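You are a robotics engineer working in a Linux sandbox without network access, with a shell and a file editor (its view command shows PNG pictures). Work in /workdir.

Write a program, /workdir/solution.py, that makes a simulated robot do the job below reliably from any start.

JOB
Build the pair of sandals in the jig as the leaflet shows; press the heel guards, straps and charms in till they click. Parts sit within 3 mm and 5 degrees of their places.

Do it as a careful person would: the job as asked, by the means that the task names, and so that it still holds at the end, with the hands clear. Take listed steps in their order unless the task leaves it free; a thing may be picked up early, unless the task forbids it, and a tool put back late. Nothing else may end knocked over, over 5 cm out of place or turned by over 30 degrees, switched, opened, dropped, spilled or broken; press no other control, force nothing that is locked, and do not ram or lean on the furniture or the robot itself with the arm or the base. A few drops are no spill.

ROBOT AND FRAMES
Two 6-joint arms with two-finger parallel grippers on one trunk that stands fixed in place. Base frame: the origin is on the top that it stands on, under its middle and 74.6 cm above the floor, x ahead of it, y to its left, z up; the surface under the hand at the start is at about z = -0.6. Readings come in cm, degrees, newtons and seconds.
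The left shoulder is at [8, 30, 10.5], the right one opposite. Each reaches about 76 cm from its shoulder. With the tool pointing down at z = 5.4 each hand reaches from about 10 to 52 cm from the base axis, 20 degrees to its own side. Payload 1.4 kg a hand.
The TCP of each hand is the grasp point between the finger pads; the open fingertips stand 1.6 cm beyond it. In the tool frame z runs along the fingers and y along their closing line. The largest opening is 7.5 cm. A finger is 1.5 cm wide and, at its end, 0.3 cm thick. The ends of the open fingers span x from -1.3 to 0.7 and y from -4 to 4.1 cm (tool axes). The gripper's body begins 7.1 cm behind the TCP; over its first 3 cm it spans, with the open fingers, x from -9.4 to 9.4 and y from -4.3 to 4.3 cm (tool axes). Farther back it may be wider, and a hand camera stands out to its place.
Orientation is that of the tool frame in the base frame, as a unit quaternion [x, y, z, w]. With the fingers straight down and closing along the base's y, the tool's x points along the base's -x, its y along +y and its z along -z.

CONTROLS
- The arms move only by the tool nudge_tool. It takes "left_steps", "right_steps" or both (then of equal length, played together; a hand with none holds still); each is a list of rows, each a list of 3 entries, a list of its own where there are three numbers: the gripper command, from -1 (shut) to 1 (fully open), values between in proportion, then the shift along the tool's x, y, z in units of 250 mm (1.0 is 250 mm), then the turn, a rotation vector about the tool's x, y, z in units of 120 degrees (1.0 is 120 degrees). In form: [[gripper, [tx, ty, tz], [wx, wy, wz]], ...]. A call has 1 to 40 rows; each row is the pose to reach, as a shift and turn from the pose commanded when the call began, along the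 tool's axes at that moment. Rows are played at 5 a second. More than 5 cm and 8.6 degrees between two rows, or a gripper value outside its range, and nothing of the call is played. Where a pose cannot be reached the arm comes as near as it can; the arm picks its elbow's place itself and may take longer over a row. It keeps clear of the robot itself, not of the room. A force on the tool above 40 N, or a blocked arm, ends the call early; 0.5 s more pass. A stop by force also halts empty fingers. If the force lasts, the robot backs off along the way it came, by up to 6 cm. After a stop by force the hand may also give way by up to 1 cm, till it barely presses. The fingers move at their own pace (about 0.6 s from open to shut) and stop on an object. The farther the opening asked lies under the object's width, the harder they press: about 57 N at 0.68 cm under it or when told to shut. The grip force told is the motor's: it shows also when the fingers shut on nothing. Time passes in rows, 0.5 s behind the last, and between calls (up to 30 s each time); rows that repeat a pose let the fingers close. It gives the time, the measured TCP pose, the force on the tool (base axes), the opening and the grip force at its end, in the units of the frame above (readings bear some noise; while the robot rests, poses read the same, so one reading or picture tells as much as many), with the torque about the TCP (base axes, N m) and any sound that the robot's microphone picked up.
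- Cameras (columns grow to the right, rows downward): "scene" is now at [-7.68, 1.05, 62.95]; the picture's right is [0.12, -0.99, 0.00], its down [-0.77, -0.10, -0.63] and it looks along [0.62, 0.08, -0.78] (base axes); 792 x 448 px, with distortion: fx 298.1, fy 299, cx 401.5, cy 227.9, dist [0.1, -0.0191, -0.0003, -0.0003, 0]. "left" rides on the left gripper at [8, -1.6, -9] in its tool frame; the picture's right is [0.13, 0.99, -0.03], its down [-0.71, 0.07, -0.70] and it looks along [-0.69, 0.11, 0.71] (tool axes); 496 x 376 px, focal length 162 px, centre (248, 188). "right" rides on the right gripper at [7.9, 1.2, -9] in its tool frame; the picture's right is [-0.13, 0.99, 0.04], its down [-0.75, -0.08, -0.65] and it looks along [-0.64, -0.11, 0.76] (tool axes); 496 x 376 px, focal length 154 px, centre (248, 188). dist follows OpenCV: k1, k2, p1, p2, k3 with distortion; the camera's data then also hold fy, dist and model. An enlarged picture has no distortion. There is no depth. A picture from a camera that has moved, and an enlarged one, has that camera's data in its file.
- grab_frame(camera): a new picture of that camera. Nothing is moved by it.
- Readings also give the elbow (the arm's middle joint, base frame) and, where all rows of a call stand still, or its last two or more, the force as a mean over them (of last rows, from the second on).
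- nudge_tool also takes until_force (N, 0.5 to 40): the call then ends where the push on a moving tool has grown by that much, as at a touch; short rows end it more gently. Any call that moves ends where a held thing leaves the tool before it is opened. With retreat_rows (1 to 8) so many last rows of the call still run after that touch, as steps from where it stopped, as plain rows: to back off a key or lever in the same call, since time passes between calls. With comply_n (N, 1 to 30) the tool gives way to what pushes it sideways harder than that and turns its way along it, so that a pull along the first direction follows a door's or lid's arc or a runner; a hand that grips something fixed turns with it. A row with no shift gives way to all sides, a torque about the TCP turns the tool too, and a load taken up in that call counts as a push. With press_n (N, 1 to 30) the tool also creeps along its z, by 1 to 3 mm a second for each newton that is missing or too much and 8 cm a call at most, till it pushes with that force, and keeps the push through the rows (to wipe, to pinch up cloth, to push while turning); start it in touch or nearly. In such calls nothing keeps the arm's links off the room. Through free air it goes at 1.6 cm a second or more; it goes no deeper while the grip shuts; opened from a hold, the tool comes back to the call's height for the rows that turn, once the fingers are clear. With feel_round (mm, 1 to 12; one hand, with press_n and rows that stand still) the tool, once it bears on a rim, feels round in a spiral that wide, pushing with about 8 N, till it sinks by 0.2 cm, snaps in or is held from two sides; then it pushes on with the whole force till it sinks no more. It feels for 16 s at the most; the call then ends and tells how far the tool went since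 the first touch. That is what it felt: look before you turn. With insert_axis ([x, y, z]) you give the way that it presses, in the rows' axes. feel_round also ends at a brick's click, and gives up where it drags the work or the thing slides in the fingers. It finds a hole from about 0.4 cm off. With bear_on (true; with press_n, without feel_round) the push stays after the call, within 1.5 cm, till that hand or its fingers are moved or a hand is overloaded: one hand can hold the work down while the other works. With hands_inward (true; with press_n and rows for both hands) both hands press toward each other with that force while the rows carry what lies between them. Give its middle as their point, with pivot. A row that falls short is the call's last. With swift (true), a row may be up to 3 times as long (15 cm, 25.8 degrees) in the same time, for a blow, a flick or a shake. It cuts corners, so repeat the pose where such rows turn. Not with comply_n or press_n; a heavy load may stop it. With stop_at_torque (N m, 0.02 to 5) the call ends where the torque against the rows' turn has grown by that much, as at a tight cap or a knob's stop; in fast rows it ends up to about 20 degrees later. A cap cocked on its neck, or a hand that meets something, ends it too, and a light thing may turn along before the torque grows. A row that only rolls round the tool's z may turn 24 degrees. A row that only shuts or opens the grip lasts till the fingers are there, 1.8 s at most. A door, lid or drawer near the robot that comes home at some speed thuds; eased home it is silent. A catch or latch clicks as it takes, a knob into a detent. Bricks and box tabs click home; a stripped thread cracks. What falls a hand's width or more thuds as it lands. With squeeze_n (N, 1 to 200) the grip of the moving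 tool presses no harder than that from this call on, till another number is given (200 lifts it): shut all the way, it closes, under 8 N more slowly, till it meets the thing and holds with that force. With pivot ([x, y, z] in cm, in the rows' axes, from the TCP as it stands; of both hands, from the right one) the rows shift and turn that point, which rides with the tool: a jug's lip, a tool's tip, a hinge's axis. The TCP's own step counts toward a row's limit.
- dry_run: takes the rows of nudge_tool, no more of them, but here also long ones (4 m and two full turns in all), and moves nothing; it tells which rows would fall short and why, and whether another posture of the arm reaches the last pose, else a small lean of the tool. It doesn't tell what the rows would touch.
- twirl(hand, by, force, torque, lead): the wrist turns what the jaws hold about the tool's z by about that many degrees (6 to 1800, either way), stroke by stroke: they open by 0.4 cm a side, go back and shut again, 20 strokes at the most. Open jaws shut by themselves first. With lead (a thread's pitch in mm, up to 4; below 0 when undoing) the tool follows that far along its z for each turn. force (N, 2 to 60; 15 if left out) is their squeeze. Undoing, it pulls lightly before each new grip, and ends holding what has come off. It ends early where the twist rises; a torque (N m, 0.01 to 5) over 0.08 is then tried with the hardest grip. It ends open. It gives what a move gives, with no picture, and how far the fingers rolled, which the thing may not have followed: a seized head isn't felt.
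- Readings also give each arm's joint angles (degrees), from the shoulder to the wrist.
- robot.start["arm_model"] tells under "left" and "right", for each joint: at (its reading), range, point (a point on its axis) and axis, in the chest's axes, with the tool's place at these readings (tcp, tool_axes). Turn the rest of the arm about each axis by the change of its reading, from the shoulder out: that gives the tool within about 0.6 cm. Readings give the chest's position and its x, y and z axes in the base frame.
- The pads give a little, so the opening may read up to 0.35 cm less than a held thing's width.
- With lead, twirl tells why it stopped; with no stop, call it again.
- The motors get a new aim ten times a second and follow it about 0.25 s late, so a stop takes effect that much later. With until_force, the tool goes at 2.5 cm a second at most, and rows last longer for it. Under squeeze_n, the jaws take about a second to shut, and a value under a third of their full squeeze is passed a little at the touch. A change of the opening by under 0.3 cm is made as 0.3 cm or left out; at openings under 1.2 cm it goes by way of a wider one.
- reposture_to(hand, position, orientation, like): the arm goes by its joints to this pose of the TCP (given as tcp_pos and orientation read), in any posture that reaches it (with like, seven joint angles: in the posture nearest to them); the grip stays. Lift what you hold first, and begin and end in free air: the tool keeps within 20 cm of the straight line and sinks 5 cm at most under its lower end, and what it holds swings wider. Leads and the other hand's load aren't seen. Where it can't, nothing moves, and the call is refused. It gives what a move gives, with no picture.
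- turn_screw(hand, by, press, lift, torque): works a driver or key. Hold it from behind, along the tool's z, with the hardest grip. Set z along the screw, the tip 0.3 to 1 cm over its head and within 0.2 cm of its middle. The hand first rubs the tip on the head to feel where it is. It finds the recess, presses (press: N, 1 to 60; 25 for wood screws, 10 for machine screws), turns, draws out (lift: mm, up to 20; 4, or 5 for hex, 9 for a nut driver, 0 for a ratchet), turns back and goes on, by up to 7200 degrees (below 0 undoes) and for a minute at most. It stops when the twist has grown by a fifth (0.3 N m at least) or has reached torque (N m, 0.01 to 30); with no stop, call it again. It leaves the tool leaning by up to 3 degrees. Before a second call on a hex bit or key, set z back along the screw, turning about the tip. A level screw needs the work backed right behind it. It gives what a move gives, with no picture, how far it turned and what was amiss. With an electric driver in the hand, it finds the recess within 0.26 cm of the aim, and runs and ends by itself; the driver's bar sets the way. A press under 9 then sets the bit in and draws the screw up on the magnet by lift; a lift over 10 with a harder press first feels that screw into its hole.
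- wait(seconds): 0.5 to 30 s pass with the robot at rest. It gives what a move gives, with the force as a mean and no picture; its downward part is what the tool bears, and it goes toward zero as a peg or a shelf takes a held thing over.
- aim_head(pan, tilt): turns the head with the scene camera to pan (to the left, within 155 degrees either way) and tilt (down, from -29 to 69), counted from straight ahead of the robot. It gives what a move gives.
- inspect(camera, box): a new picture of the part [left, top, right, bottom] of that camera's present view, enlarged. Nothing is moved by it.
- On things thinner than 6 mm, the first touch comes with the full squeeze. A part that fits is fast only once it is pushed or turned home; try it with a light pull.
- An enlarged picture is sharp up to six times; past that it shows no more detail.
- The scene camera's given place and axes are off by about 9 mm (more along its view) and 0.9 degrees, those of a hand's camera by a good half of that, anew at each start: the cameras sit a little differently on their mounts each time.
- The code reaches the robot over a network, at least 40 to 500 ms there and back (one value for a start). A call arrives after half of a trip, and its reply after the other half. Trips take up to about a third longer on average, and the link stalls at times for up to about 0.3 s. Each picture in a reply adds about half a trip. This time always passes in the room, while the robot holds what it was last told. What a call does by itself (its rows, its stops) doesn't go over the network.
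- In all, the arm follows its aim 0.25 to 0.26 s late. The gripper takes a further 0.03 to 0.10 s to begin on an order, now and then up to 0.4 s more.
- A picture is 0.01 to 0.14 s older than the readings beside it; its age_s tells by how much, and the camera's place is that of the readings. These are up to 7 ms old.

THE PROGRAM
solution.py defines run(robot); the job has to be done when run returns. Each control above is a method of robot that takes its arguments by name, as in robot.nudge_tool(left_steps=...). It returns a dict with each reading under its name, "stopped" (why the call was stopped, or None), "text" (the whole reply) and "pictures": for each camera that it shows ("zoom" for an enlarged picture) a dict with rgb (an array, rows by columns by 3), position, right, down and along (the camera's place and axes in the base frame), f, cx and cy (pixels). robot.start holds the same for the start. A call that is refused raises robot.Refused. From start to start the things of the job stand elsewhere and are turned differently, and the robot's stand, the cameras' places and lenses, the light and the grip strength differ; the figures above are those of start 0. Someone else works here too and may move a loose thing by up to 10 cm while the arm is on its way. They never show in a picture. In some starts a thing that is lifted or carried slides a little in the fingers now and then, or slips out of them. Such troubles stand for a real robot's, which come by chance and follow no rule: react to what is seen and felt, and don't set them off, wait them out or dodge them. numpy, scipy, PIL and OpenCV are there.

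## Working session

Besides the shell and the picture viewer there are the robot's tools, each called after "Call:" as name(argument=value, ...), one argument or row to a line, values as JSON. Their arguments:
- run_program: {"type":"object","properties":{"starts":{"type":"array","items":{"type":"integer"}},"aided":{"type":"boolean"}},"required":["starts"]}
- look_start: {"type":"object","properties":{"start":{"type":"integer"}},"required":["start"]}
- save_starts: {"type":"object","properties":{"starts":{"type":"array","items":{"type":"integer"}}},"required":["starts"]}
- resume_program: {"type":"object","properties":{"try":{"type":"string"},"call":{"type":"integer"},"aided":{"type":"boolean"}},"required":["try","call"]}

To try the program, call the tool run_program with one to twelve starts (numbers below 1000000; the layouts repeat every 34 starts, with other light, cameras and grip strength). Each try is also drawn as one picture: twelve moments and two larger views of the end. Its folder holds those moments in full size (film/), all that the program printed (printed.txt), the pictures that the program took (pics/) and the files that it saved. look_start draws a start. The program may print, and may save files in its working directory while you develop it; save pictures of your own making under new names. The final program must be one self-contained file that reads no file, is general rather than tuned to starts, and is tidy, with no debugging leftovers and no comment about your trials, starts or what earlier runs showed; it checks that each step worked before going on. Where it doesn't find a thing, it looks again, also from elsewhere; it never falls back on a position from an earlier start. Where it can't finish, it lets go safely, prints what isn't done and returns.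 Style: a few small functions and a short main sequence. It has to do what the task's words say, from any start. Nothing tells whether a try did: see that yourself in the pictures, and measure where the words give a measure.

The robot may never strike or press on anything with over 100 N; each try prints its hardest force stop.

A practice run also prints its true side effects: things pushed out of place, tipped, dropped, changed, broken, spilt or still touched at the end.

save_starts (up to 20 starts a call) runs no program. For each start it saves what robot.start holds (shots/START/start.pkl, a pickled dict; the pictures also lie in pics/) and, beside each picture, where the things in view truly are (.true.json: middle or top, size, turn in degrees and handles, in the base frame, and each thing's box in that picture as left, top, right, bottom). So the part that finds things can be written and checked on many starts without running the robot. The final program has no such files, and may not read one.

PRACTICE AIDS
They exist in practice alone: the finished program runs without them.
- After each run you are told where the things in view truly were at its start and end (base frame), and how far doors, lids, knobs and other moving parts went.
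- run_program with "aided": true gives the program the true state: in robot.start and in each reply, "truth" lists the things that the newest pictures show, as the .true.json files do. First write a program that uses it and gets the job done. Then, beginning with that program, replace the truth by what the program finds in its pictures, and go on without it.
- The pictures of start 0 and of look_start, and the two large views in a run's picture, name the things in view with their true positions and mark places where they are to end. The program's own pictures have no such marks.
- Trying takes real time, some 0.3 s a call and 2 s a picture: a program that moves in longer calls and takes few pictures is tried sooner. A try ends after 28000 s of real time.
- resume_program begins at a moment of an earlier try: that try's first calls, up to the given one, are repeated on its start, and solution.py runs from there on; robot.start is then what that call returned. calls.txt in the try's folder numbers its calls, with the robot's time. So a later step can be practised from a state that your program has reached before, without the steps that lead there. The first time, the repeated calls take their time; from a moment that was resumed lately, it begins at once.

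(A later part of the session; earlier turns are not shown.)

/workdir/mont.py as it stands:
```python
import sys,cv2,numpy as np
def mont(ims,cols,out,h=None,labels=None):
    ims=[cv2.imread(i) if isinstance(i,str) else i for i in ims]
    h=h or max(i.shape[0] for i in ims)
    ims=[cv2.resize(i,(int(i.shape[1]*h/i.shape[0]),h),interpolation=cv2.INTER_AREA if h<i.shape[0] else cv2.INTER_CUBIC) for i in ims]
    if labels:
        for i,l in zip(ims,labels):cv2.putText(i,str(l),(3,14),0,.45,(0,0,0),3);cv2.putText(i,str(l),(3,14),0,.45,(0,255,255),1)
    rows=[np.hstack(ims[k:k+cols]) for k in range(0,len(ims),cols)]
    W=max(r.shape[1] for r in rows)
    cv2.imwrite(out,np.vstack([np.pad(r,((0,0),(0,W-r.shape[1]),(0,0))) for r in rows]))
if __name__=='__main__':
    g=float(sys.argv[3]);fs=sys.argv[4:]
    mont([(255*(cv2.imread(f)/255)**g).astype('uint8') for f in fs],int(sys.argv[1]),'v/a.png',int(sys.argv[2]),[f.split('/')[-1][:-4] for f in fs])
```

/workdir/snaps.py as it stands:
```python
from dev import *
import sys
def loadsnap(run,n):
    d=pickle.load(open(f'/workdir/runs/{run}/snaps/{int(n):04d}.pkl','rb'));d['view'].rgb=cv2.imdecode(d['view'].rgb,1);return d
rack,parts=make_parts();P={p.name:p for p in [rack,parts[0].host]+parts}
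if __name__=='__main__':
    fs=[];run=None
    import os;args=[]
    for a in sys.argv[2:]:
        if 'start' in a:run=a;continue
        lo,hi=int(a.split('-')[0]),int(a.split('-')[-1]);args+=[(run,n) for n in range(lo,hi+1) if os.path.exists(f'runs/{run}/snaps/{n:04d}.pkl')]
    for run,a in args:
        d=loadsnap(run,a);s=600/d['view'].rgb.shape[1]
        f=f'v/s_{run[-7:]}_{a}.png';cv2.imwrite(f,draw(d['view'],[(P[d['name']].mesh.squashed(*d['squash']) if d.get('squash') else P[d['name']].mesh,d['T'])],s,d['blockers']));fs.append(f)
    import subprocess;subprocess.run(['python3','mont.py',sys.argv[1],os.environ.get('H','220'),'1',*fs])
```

```bash
cd /workdir; awk '$1>=421&&$1<=450' runs/062_start482/log.txt | cut -c1-230; sed -n 430,442p runs/062_start482/calls.txt | cut -c1-300; H=200 python3 snaps.py 4 062_start482 424-465
```

```text
421 914s  gripped left footbed width 4.45 of 4.9 force 6.2 [ 0.01  0.07 -0.01  0.13 -0.02 -0.18]
423 917s   refit left footbed 0.77 [ 0.05 -0.06  0.04 -0.32 -0.15  0.36]
423 917s  put left footbed left sole 0.61 lean 0.0 grasp off [-0.11 -0.03  0.09  0.22 -0.15 -0.18]
427 926s   refit left footbed 0.74 [-0.   -0.    0.02  0.17  0.28  0.  ]
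428 926s   refit left sole 0.76 [-0.06 -0.09 -0.06 -0.   -0.1  -0.12]
429 930s   settle 0.09 [ 0.01 -0.03 -0.13  0.03  0.15 -0.  ]
430 933s   settle 0.13 [-0.02  0.04 -0.2  -0.07  0.06 -0.05]
431 937s   settle 0.14 [-0.01 -0.1   0.13 -0.06 -0.05 -0.16]
432 940s   settle 0.14 [ 0.09  0.06 -0.11 -0.02 -0.1  -0.04]
433 943s   depth 0.4 0.3 [ 0.06 -0.12 -0.4   0.19 -0.19 -0.04]
435 947s    TEXT stopped in row 3 (right hand): the force on the tool passed its limit at 275 N (the readings are from after the stop); the commanded pose is now the measured one
435 947s STOP stopped in row 3 (right hand): the force on the tool passed its limit at 275 N (the readings are from after the stop); the commanded pose is now the measured one  [53.35 42.17 58.2  52.43 14.31 48.2 ] [52.58 45.06 60
439 950s   refit left sole 0.3 [-0.16 -0.04 -0.04 -0.48 -1.51 -0.12]
440 950s   refit left sole 0.48 [-0.1   0.28 -1.06 -0.16 -1.05  0.4 ]
441 950s   refit left footbed 0.28 [ 0.12 -0.03  0.14 -4.36  0.78  0.07]
445 963s   refit left sole 0.37 [-0.07 -0.04 -0.48  0.2   0.86  0.18]
446 963s   refit left sole 0.55 [-0.02 -0.47 -0.79  0.07  1.04  0.02]
448 967s  recognise left footbed -> left footbed 0.28 [  0.88  -0.28  -0.7    2.19  -0.86 175.66] tilt 1.53 low 1.14 
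448 967s  recognise left footbed -> left footbed 0.28 [  0.88  -0.28  -0.7    2.19  -0.86 175.66] tilt 1.53 low 1.14 SLANT
450 972s  recognise left footbed -> left footbed 0.28 [-0.59 -1.41 -1.26 -1.02 -1.2   1.65] tilt 1.57 low 0.53 
450 972s  recognise left footbed -> left footbed 0.28 [-0.59 -1.41 -1.26 -1.02 -1.2   1.65] tilt 1.57 low 0.53 SLANT
450 972s TROUBLE left footbed the left footbed is not where it was seen
430 933.4 s nudge_tool
431 936.7 s nudge_tool
432 939.9 s nudge_tool
433 943.0 s nudge_tool
434 944.9 s nudge_tool
435 946.7 s nudge_tool
436 947.6 s reposture_to
437 948.4 s reposture_to
438 950.5 s nudge_tool
439 950.7 s inspect
440 951.1 s inspect
441 951.5 s inspect
442 957.3 s nudge_tool
```

View /workdir/v/a.png

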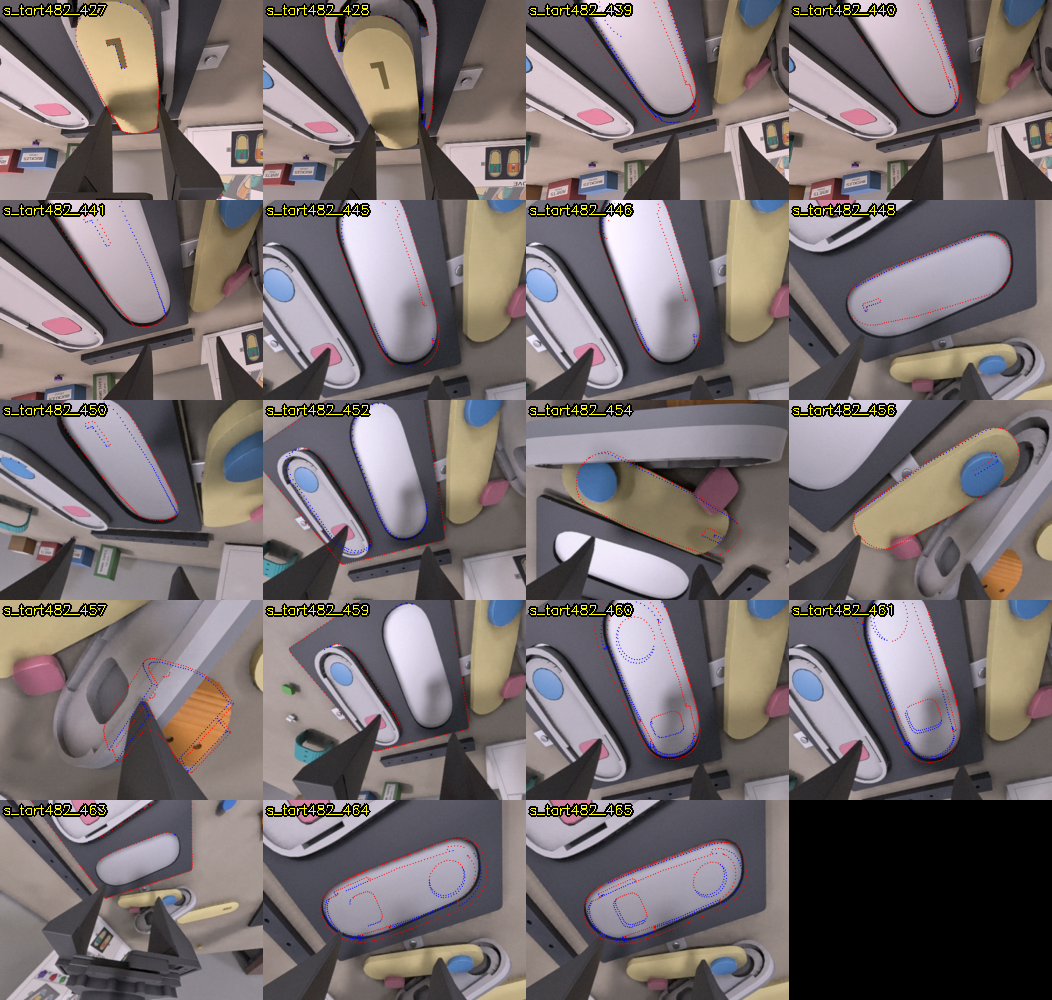

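```bash
cd /workdir; grep -h "passed its limit" runs/0[56]*/log.txt | grep STOP | sed 's/(the readings.*//' | cut -c1-130 | wc -l; grep -H "passed its limit" runs/0[56]*/log.txt | grep STOP | sed 's/(the readings.*//; s/stopped in//; s/the force on the tool passed its limit//' | cut -c1-130; cat src/2_*.py | head -80
```

```text
13
runs/050_start172/log.txt:1031 2102s STOP  row 5 (right hand):  at 53 N 
runs/050_start174/log.txt:1302 3299s STOP  row 1 (left hand):  at 55 N 
runs/051_start213/log.txt:1472 3282s STOP  row 2 (left hand):  at 40 N 
runs/051_start217/log.txt:1586 3450s STOP  row 3 (left hand):  at 51 N 
runs/051_start217/log.txt:1655 3595s STOP  row 5 (left hand):  at 50 N 
runs/051_start219/log.txt:1383 2932s STOP  row 5 (left hand):  at 62 N 
runs/051_start222/log.txt:1590 3492s STOP  row 1 (right hand):  at 48 N 
runs/053_start233/log.txt:1107 2521s STOP  row 1 (right hand):  at 40 N 
runs/056_start259/log.txt:192 375s STOP  row 21 (left hand):  at 55 N 
runs/057_start301/log.txt:646 1700s STOP  row 4 (right hand):  at 40 N 
runs/059_start342/log.txt:589 1352s STOP  row 22 (right hand):  at 42 N 
runs/060_start429/log.txt:206 448s STOP  row 15 (left hand):  at 40 N 
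runs/062_start482/log.txt:435 947s STOP  row 3 (right hand):  at 275 N 


# ------------------------------------------------------------------ the jig and the parts (right foot)

JIG_TOP, POCKET_FLOOR, SOLE_HEIGHT = .98, .37, 2.09
POCKET = smooth(np.array([
    (-.2, -8.65), (1.45, -8.4), (2.75, -7.12), (3.12, -5.05), (3.35, -2.03), (3.58, .98), (3.6, 4.01), (3.01, 6.46),
    (1.53, 8.13), (-.4, 8.58), (-2.18, 7.96), (-3.24, 6.32), (-3.55, 3.97), (-3.48, 1.01), (-3.26, -1.99),
    (-3.06, -5), (-2.75, -6.99), (-1.76, -8.24)]), 54)
SOLE, HEEL, ROUND_AT, SQUARE_AT = grow(POCKET, -.11), (0, -5.65), (0, -5.42), (0, 3.18)
RECESS_DEPTH, WELL_DEPTH = .5, 1.29
TOE = np.array([(2.53, 6.1), (2.13, 6.81), (1.53, 7.43), (.815, 7.84), (-.1, 8.02), (-1.05, 7.9), (-1.88, 7.48),
                (-2.53, 6.63)])
STRAP_SLOT = np.array([(2.53, 1.33), (2.93, 1.33), (2.93, 5.43), (2.53, 5.43)])
GUARD_SLOT = np.vstack([arc(2.52, 186.7, 353.3, 11, HEEL), arc(2.15, 352.2, 187.8, 11, HEEL)])
FLANK = np.vstack([GUARD_SLOT[11], (2.53, -1.45), STRAP_SLOT])
RECESS = np.vstack([FLANK, TOE, mirror(FLANK), GUARD_SLOT[:11]])
BED = grow(np.vstack([FLANK[1], TOE, FLANK[1] * (-1, 1), GUARD_SLOT[:10:-1]]), -.075)
LETTERS = {'left': [(-.36, -6.15), (.4, -6.15), (.4, -5.86), (0, -5.86), (0, -4.22), (-.36, -4.22)],
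           'right': [(-.45, -6.15), (-.1, -6.15), (-.1, -5.3), (.1, -5.3), (.1, -6.15), (.47, -6.15), (.47, -4.4),
                     (.3, -4.22), (-.45, -4.22)]}
PLATE, BOLTS = rounded(21, 21, .5), np.array([(-11.65, 0, 0), (11.65, 0, 0)])
POCKETS = POCKET + (5, 0), mirror(POCKET + (5, 0))
JIG = Mesh([prism(PLATE, POCKET_FLOOR, JIG_TOP), prism(PLATE, 0, POCKET_FLOOR - .001),
            *(cavity(o, POCKET_FLOOR, JIG_TOP) for o in POCKETS)], .5,
           lambda p: abs(p[:, 2] - POCKET_FLOOR + .001) > 1e-4)
BED_HEIGHT, CUSHION_HEIGHT, GUARD_HEIGHT, STRAP_HEIGHT, RACK_HEIGHT = .85, .7, 3.56, 4.56, 1.29
HEAD, PEG, PEG_WIDTH = .8, .6, .48  # a charm's head is this high, its peg this long and wide
ROUND, SQUARE = circle(1.484, 24), rounded(3.37, 2.97, .78)
RACK_HOLES = [(3.6 * k - 9, 0) for k in range(6)]


def sole_mesh(flip):
    def shown(points):
        on_floor = [cv2.pointPolygonTest(flip(BED).astype('f'), point[:2], True) > -.2 for point in points]
        return (abs(points[:, 2] + WELL_DEPTH + .001) > 1e-4) & (on_floor | (abs(points[:, 2] + RECESS_DEPTH) > 1e-4))
    wells = [cavity(o, -WELL_DEPTH, -RECESS_DEPTH)
             for o in (circle(1.555, 20, ROUND_AT), rounded(3.49, 3.12, .86) + SQUARE_AT)]
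    slots = [cavity(grow(o, -.002), -WELL_DEPTH - .001, -RECESS_DEPTH)
             for o in (STRAP_SLOT, mirror(STRAP_SLOT), GUARD_SLOT)]
    layers = [prism(flip(SOLE), -WELL_DEPTH, 0), prism(flip(SOLE), -SOLE_HEIGHT, -WELL_DEPTH - .001)]
    return Mesh([*layers, cavity(flip(RECESS), -RECESS_DEPTH, 0), *wells, *slots], .25, shown,
                [ring(flip(RECESS), -RECESS_DEPTH)])


def footbed_mesh(flip, letter):
    return Mesh([prism(flip(BED), 0, BED_HEIGHT), cavity(np.array(letter), BED_HEIGHT - .005, BED_HEIGHT)], .25)


def guard_mesh():
    section = np.array([(2.215, GUARD_HEIGHT), (2.485, GUARD_HEIGHT), (2.485, 0), (2.215, 0)])
    return Mesh([loft(*[np.c_[np.outer(section[:, 0], way), section[:, 1]] for way in arc(1, 190.2, 349.8, 13)])], .15)


def strap_mesh():
    ways = np.vstack([(1, 0), arc(1, 0, 90, 7)])
    half = np.vstack([(2.92, 1.24), ways[1:] * (2, 1.96) + (.92, STRAP_HEIGHT - 1.96)])
    outer = np.vstack([half, mirror(half)])
    inner = outer - .36 * np.vstack([ways, mirror(ways)])
    band = loft(*[np.array([(o[0], -2.8, o[1]), (o[0], 2.8, o[1]), (i[0], 2.8, i[1]), (i[0], -2.8, i[1])])
                  for o, i in zip(outer, inner)])
    tabs = [prism(rounded(.33, 3.98, .01, 2) + (x, .4), 0, 1.241) for x in (-2.735, 2.735)]
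    holes = [cavity(circle(.265, 12, (0, y)), STRAP_HEIGHT - .005, STRAP_HEIGHT) for y in (-1.9, 0, 1.9)]
    return Mesh([band, *tabs, *holes], .2, lambda p: abs(p[:, 2] - 1.241) > 1e-4)


def rack_mesh():
    holes = [cavity(circle(.255, 12, at), RACK_HEIGHT - .005, RACK_HEIGHT) for at in RACK_HOLES]
    return Mesh([prism(rounded(21.94, 2.8, .03, 2), 0, RACK_HEIGHT), *holes], .2)


def charm_mesh(outline):
    peg = loft(ring(circle(.138, 12), -PEG), *(ring(circle(PEG_WIDTH / 2, 12), z) for z in (.19 - PEG, .001)))
    return Mesh([prism(outline, 0, HEAD), peg], .08, lambda p: abs(p[:, 2] - .001) > 1e-4)


def both_halves(half):
    """A closed outline from its right half, which runs from the heel end to the toe end."""
    return np.vstack([half, mirror(half[1:-1])])
```

```bash
cd /workdir; grep -n "HANDLING" -A12 src/2_*.py | head -40; awk '$1==435' runs/062_start482/log.txt | tail -1 | cut -c180-400; ls runs/062_start482 | grep -v "^ck\|^snap\|^s_" | head -20; tail -c 600 runs/062_start482/printed.txt; cat devrun.py | head -120
```

```text
3.35 42.17 58.2  52.43 14.31 48.2 ] [52.58 45.06 60.58 56.79 18.02 47.7 ]
calls.txt
film
film.png
log.txt
pics
plan0027.pkl
plan0027.png
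plan0104.pkl
plan0104.png
plan0590.pkl
plan0590.png
plan0614.pkl
plan0614.png
plan0738.pkl
plan0738.png
plan0762.pkl
plan0762.png
plan0927.pkl
plan0927.png
plan0951.pkl
Stopped: the left footbed is not in sight. Not fitted: left footbed, right footbed, orange heel guard, teal heel guard, orange strap, teal strap, white cloud charm, blue ball charm, yellow star charm, green diamond charm, red heart charm, purple flower charm.
"""dev wrapper: counts calls, pickles checkpoints; RESUME=(folder,call) continues from one"""
import re,pickle,sys,traceback,time
import sandals
from sandals import *
class Counted:
    def __init__(s,robot):s.r=robot;s.start=robot.start;s.Refused=robot.Refused
    def __getattr__(s,n):
        f=getattr(s.r,n)
        def g(**k):
            COUNT[1]+=1
            r=f(**k);COUNT[2]=r.get('time_s',COUNT[2])
            if n in('nudge_tool','wait'):
                odd=[l for l in r['text'].split('\n') if not re.match(r'(left|right)(_tcp|_orien|_contact|_torque|_grip|_joint|_elbow|_mean| joints allow)|chest|head pan|time_s|stops so far|hardest press',l)]
                if odd:log('   TEXT',' | '.join(odd)[:200])
            return r
        return g
def save(bench):
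    R=bench.robot;bench.robot=None;keepers=[(a.robot,a.reply) for a in bench.arms]
    for a in bench.arms:a.robot=None;a.reply={k:v for k,v in a.reply.items() if k!='pictures'}
    M=[(p,p.mesh) for p in [bench.rack]+bench.parts]
    for p,m in M:p.mesh=None
    import gzip
    with gzip.open('ck%04d.pkl'%COUNT[1],'wb',1) as f:pickle.dump(bench,f)
    for p,m in M:p.mesh=m
    bench.robot=R
    for a in bench.arms:a.robot=R
def loadck(folder,call):
    import gzip;f='/workdir/runs/%s/ck%04d.pkl'%(folder,call)
    try:bench=pickle.load(gzip.open(f))
    except gzip.BadGzipFile:bench=pickle.load(open(f,'rb'))
    rack,parts=make_parts()
    for p,n in zip([bench.rack]+bench.parts,[rack]+parts):
        p.mesh,p.seat,p.entry,p.rests=n.mesh,n.seat,n.entry,n.rests
        for k,v in n.__dict__.items():p.__dict__.setdefault(k,v)
    return bench
def reach(b,p):
    examine(b,p)
    if any(len(ways_to_take(a,p,b.room(p)).pose) for a in b.arms):p.ok=True
    else:set_aside(b,p)
def go(robot,resume=None,last=18,then=None):
    robot=Counted(robot);t0=time.time()
    if resume:
        bench=loadck(*resume);bench.robot=robot;COUNT[1]=resume[1]
        for a in bench.arms:a.robot=robot;a.handled=None
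    else:
        bench=Bench(robot);bench.prepare()
    todo=list(bench.parts[:last] if isinstance(last,int) else bench.parts if last=='reach' else [bench.parts[i] for i in last]);spent=Counter();skip=set();now=None;dumped=resume
    while 1:
        lost=[p for p in bench.parts if p not in skip and (p.T is None or p.kind=='charm' and not p.confirmed)]
        if not lost and not dumped:
            dumped=1;pickle.dump((bench.stand,{p.name:p.T for p in [bench.rack]+bench.parts},bench.clutter.astype('f2')),open('layout.pkl','wb'))
            if last=='reach':todo=[p for p in todo if p not in skip and not any(len(ways_to_take(a,p,bench.room(p)).pose) for a in bench.arms)]
        left=[p for p in todo if p not in skip and (not hasattr(p,'ok') if last=='reach' else not p.placed and p.host.placed and not any(o in skip and o.host is p.host and o.T is not None and bench.jig.distance_to([o.middle])<0 for o in bench.parts))]
        if not left:break
        step,part=(examine,lost[0]) if lost else (reach if last=='reach' else advance,left[0])
        if part is not now and (not lost or part.T is None):now=part;log('==',part.name,'real %.0f cpu %.0f'%(time.time()-t0,time.process_time()))
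        if spent[part]>(130 if last=='reach' else 600 if part is bench.parts[0] else 400):skip.add(part);log('GAVE UP');continue
        if step is not examine:save(bench)
        c=COUNT[1]
        try:attempt(bench,step,part)
        except Exception:log('CRASH',traceback.format_exc());spent[part]+=100
        spent[part]+=max(COUNT[1]-c,12)
    log('ALL DONE');save(bench)
    bench.raise_arms()
def whole(robot):
    """the real run(), with checkpoints"""
    t0=time.time();real=sandals.attempt;now=[None,None]
    def attempt(bench,step,part):
        now[1]=bench
        if part is not now[0] and (step is not examine or part.T is None):now[0]=part;log('==',part.name,'real %.0f cpu %.0f'%(time.time()-t0,time.process_time()))
        if step is not examine:save(bench)
        return real(bench,step,part)
    sandals.attempt=attempt
    sandals.run(Counted(robot))
    log('ALL DONE' if all(p.placed for p in now[1].parts) else 'GAVE UP');save(now[1])
```

```bash
cd /workdir; grep -n "^HANDLING\|^Handling" -B3 -A8 src/*.py | cut -d- -f3- | head -30; cat S; cat dev_solution.py; grep -h "  push" runs/06[02]*/log.txt | head -5; python3 - <<'E'
import glob,re
import numpy as np
# in-hand presses of footbeds: force and gap
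for kind in ('footbed','sole','cushion'):
  rows=[]
  for r in sorted(glob.glob('runs/06[02]*/log.txt')+glob.glob('runs/05[89]*/log.txt')):
    cur=None
    for l in open(r):
        w=l.split()
        if len(w)>3 and w[2]=='put':cur=' '.join(w[3:6])
        if len(w)>3 and w[2] in('misfit','=='):cur=None
        if cur and len(w)>3 and w[2]=='push' and kind in cur.split()[1:3] and not (kind=='sole' and 'footbed' in cur):
            x=[float(v) for v in re.findall(r'-?\d+\.\d*',l.split('push')[1])]
            rows.append(x)
  if rows:
    rows=np.array(rows);print(kind,len(rows));print(np.percentile(rows,[0,10,50,90,100],axis=0).round(2))
E
```

```text
# ------------------------------------------------------------------ choosing grasps

# By kind: squeeze (N), force that presses it home (N), height of the approach, how far short of its seat it is let go
src/8_grasps.py:6:Handling = namedtuple('Handling', 'squeeze force rise short')
src/8_grasps.py:7:HANDLING = {'sole': Handling(14, 6, 2.4, 0), 'cushion': Handling(9, 6, 1.8, .5), 'footbed': Handling(10, 6, 1.8, .27),
            'guard': Handling(6, 34, 3.4, .5), 'strap': Handling(6, 34, 2.4, .4), 'charm': Handling(200, 34, 2.2, 0)}
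# Where on the pads a part may sit: x in the tool's frame, distance from the tip, cost
PADS = [(.07, .75, 0), (.07, .42, .2), (.07, .28, .5), (.4, .23, 1), (-.3, .23, 1)]
DEEP_PADS = [(.07, 1.5, 0), (.07, 1.1, .7)]  # a heel guard turns out of a shallow pinch
END_PINCHES = {'footbed': [((0, 5.3, .7), 0, 4.9, 2), ((0, -3.5, .7), 0, 4.55, 2)],
               'strap': [*(((x, 0, 3.3), 90, 5.6, abs(x)) for x in (-2.3, -1.3, 1.3, 2.3)),
                         *(((0, y, 2.6), 0, 5.84, 4) for y in (-1.7, 1.7))]}
Grasps = namedtuple('Grasps', 'pose width opening cost')
#!/bin/sh
# S last [folder call] : dev solution.py
R=None; [ -n "$2" ] && R="('$2',$3)"
printf "import sys\nsys.path.insert(0,'/workdir')\nimport devrun\ndef run(robot):devrun.go(robot,$R,$1)\n" > /workdir/solution.py
import sys
sys.path.insert(0,'/workdir')
import devrun
run=devrun.whole
450 1061s   push 6.0 [2.6, -6.1, 7.4] [ 0.1  -0.17 -0.14 -0.81 -0.23 -0.05]
522 1242s   push 6.0 [1.1, 1.0, 4.8] [-0.05  0.11 -0.21 -0.2  -0.03  0.19]
671 1562s   push 6.0 [3.2, 1.3, 3.7] [-0.    0.14 -0.37 -0.    0.01 -0.29]
827 1884s   push 6.8 [2.2, 2.0, 6.6] [-0.01  0.02 -0.15 -0.33  0.06  0.04]
828 1886s   push 13.6 [1.8, 1.0, 13.1] [ 0.17  0.08 -0.15 -0.34  0.06 -0.17]
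sole 88
[[ 6.   -4.9  -6.6  -0.2  -0.41 -0.4  -0.38 -1.1  -0.85 -0.41]
 [ 6.   -1.93 -2.93  2.54 -0.09 -0.18 -0.32 -0.55 -0.46 -0.26]
 [ 6.    0.7   0.15  4.65  0.    0.   -0.19 -0.23 -0.11 -0.04]
 [ 6.    4.03  3.1   6.43  0.1   0.12 -0.02  0.11  0.24  0.2 ]
 [ 6.    7.4   9.    7.8   0.26  0.2   0.26  0.54  0.45  0.56]]
```

```bash
cd /workdir; python3 - <<'E'
import glob,re,collections
import numpy as np
res=collections.defaultdict(list)
for r in sorted(glob.glob('runs/06[02]*/log.txt')+glob.glob('runs/05[89]*/log.txt')):
    cur=None
    for l in open(r):
        w=l.split()
        if len(w)<4:continue
        if w[2]=='gripped':
            width=float(l.split('width')[1].split()[0]);span=float(l.split(' of ')[1].split()[0])
        if w[2]=='put':
            kind=[k for k in('footbed','cushion','guard','charm','strap','sole') if k in ' '.join(w[3:6])][0]
            cur=dict(kind=kind,run=r[5:17],call=w[0],width=width,span=span,wedged=[],host='None' not in l);res[kind].append(cur)
        if cur and w[2]=='depth' and kind!='guard':cur['depth']=float(w[3]);cur['deepest']=float(w[4])
        if cur and w[2]=='wedged':cur['wedged'].append(float(w[3]))
        if cur and w[2]=='misfit' and 'mis' not in cur:cur['mis']=[float(x) for x in w[-5:-2]]
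        if w[2] in('==','direct','aside'):cur=None
for k,v in res.items():
    v=[c for c in v if c['host']]
    print(k,len(v),'wedged',sum(bool(c['wedged']) for c in v))
for c in res['footbed']:
    if c['host'] and (c['wedged'] or c['run'][:3]=='062'):print(c['run'],c['call'],c['width'],c['span'],c.get('depth'),c.get('deepest'),c['wedged'],c.get('mis'))
for k in('cushion','strap','guard','sole','charm'):
  for c in res[k]:
    if c['wedged']:print(k,c['run'],c['call'],c['width'],c['span'],c.get('depth'),c.get('deepest'),c['wedged'],c.get('mis'))
E
```

```text
charm 279 wedged 0
sole 88 wedged 0
cushion 175 wedged 0
footbed 85 wedged 0
guard 144 wedged 0
strap 85 wedged 0
062_start479 429 4.3 4.9 None None [] None
062_start479 447 4.29 4.9 0.43 0.51 [] [0.09, 0.04, 0.21]
062_start479 472 4.32 4.9 0.45 0.57 [] [0.11, 0.19, 0.4]
062_start482 423 4.45 4.9 0.4 0.3 [] None
062_start487 409 4.47 4.9 0.44 0.31 [] [0.06, 0.1, 0.26]
062_start487 435 4.49 4.9 0.22 0.35 [] [0.01, 0.11, 0.56]
062_start488 442 4.34 4.9 0.41 0.33 [] [0.1, 0.05, 0.05]
062_start488 485 4.34 4.9 0.55 0.35 [] [0.09, 0.08, 0.14]
062_start492 453 4.44 4.9 0.3 0.3 [] [0.07, 0.12, 0.29]
062_start492 499 4.34 4.9 0.25 0.24 [] [0.15, 0.55, 0.36]
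062_start493 362 4.37 4.9 0.31 0.36 [] [0.07, 0.07, 0.28]
062_start493 384 4.43 4.9 0.4 0.38 [] [0.09, 0.04, 0.12]
062_start495 524 4.43 4.9 0.42 0.47 [] [0.06, 0.08, 0.32]
062_start495 563 4.43 4.9 0.47 0.46 [] [0.05, 0.09, 0.33]
062_start499 378 4.39 4.9 0.44 0.4 [] [0.04, 0.11, 0.19]
062_start499 401 4.39 4.9 0.6 0.28 [] [0.07, 0.12, 0.15]
062_start505 522 4.29 4.9 0.27 0.53 [] [0.09, 0.19, 0.31]
062_start505 550 4.33 4.9 0.44 0.41 [] [0.07, 0.08, 0.1]
062_start506 587 4.47 4.9 0.43 0.51 [] [0.07, 0.15, 0.01]
062_start506 629 4.31 4.9 0.42 0.58 [] [0.07, 0.11, 0.52]
```

```bash
cd /workdir; W=170 ./L 062_start478 "SLANT\|travelled\|refit" | awk '$1>170&&$1<352'; H=200 python3 snaps.py 5 062_start478 176-200 228-252 320-336
```

```text
177 == yellow star real 286 cpu 27
177 aside yellow star right 16.11 None [-18.45 -13.19] tilt .0 .0 tool 42.0 42.0 pad [.4 1.71] w 1.67 2.77
183 rec yellow star .03 [-.11 .78 -.63 35.63 -31.5 3.37] tilt 47.55 low -.57 
183 TROUBLE yellow star the yellow star has moved
186 rec yellow star -.0 [1.45 .15 2.25 -3. -3.89 .12] tilt 4.91 low 2.24 
188 rec yellow star -.0 [.86 -1.05 -.86 2.33 -2.22 .46] tilt 3.22 low -.87 
191 rec yellow star -.0 [-1.37 .36 1.6 -1.91 -1.02 2.61] tilt 2.16 low 1.6 
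191 TROUBLE yellow star the yellow star is not where it was seen
193 look_over [3.26 23.36 .] []
195 rec yellow star .9 [-.05 .39 -.31 .62 1.68 3.25] tilt 45.86 low .41 
195 shove yellow star right [9.38 25.56 .6] [5.3 -9.18 .] 49.75 side .75 axis .66
201 slide felt .15 tip .15
208 rec yellow star -.0 [-.2 -2.57 -.12 8.62 6.84 134.57] tilt 52.07 low -.1 
209 rec yellow star .85 [-.09 .62 -.05 11.81 -132.88 46.37] tilt 90.4 low -.17 
209 shove yellow star right [10.25 25.08 .75] [2.28 -8.5 .] 47.96 side .72 axis .89
216 slide felt .2 tip .2
223 rec yellow star .0 [-.38 -2.3 -.64 -46.81 -1.75 18.1] tilt 45.96 low -.48 
224 rec yellow star .87 [-.76 .08 -.08 52.96 92.88 104.44] tilt 179.82 low -.2 
224 aside yellow star right 34.8 None [-18.74 -14.73] tilt 180.0 179.82 tool 42.0 41.97 pad [.97 2.] w .48 1.58
229 felt inf 
234 gripped yellow star width 1.52 of .48 force 51.4 [-.02 -.01 .21 -.04 .01 .01]
236 TROUBLE yellow star the fingers missed the yellow star
239 rec yellow star .84 [.11 -.07 -.64 -.41 -.96 146.59] tilt 179.79 low -.2 
239 aside yellow star right 25.16 None [-16.92 -12.49] tilt 180.0 179.82 tool 42.0 41.91 pad [.97 2.] w .48 1.58
243 felt inf 
248 gripped yellow star width .0 of .48 force 39.3 [.04 .02 .03 .02 -.06 .04]
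250 TROUBLE yellow star the fingers missed the yellow star
253 rec yellow star -.0 [2.18 1.11 -.2 2.14 .38 -7.07] tilt 177.36 low .02 
256 rec yellow star .01 [2. -.16 .06 127.23 -122.86 -4.91] tilt 3.93 low .51 
259 rec yellow star .12 [1.79 .21 1.48 -13. 6.25 3.01] tilt 166.24 low 1.56 
259 TROUBLE yellow star the yellow star is not where it was seen
262 look_over [9.4 22.49 .] []
264 rec yellow star .9 [-.5 .44 -1. -.64 -.67 .38] tilt 179.12 low .28 
264 aside purple flower right 11.44 None [-18.93 -13.38] tilt .0 .0 tool 12.0 12.0 pad [.09 1.29] w 1.53 2.63
270 felt -.09 
276 gripped purple flower width 1.44 of 1.53 force 51.2 [-.07 .01 -.01 -.02 -. .07]
278 put purple flower None .14 lean .0 grasp off [.01 -.05 -.18 -.87 -.61 -.97]
286 rec teal strap .93 [-.35 -.53 .59 .01 .09 .23] tilt .86 low .44 
286 aside teal strap right 9.97 None [-34.04 3.17] tilt .0 .0 tool 42.0 42.0 pad [.45 1.27] w 5.6 6.7
291 felt inf 
297 gripped teal strap width 3.24 of 5.6 force 3.8 [-.16 .06 .04 .05 .02 .14]
299 put teal strap None 1.02 lean .0 grasp off [.08 -.02 -.14 .07 .23 .24]
306 aside right square right 9.48 None [38.64 -35.94] tilt .0 .0 tool 6.0 6.0 pad [.04 1.57] w 2.97 4.07
313 felt -.05 
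319 gripped right square width 2.92 of 2.97 force 8.5 [-.07 .01 .04 .03 .09 -.04]
321 put right square None .05 lean .0 grasp off [-.08 -. -.01 .37 .34 .01]
327 TROUBLE yellow star no hand gets at the yellow star
331 rec yellow star .78 [.01 .04 -.4 167.75 64.76 .33] tilt .28 low -.2 
331 aside yellow star right 36.68 None [30.12 -18.03] tilt .0 .0 tool 42.07 42.07 pad [.72 1.25] w 1.65 2.75
336 rec yellow star .19 [-.05 .3 .41 93.07 152.52 -3.06] tilt 177.65 low .17 
336 TROUBLE yellow star the yellow star has moved
339 rec yellow star .3 [.33 .68 .08 97.17 150.09 -2.2] tilt 178.16 low -.15 
341 rec yellow star .9 [-.03 -.03 .49 -97.4 -150.62 -.83] tilt 179.18 low .28 
341 TROUBLE yellow star no hand gets at the yellow star
345 rec yellow star .79 [.13 -.02 -.45 -173.67 46.45 -.44] tilt .36 low -.25 
345 aside yellow star right 36.44 None [29.74 -17.27] tilt .0 .0 tool 42.07 42.07 pad [.72 1.25] w 1.65 2.75
350 rec yellow star .21 [-.25 .32 .39 171.96 -42.36 1.36] tilt 176.97 low .14 
350 TROUBLE yellow star the yellow star has moved
```

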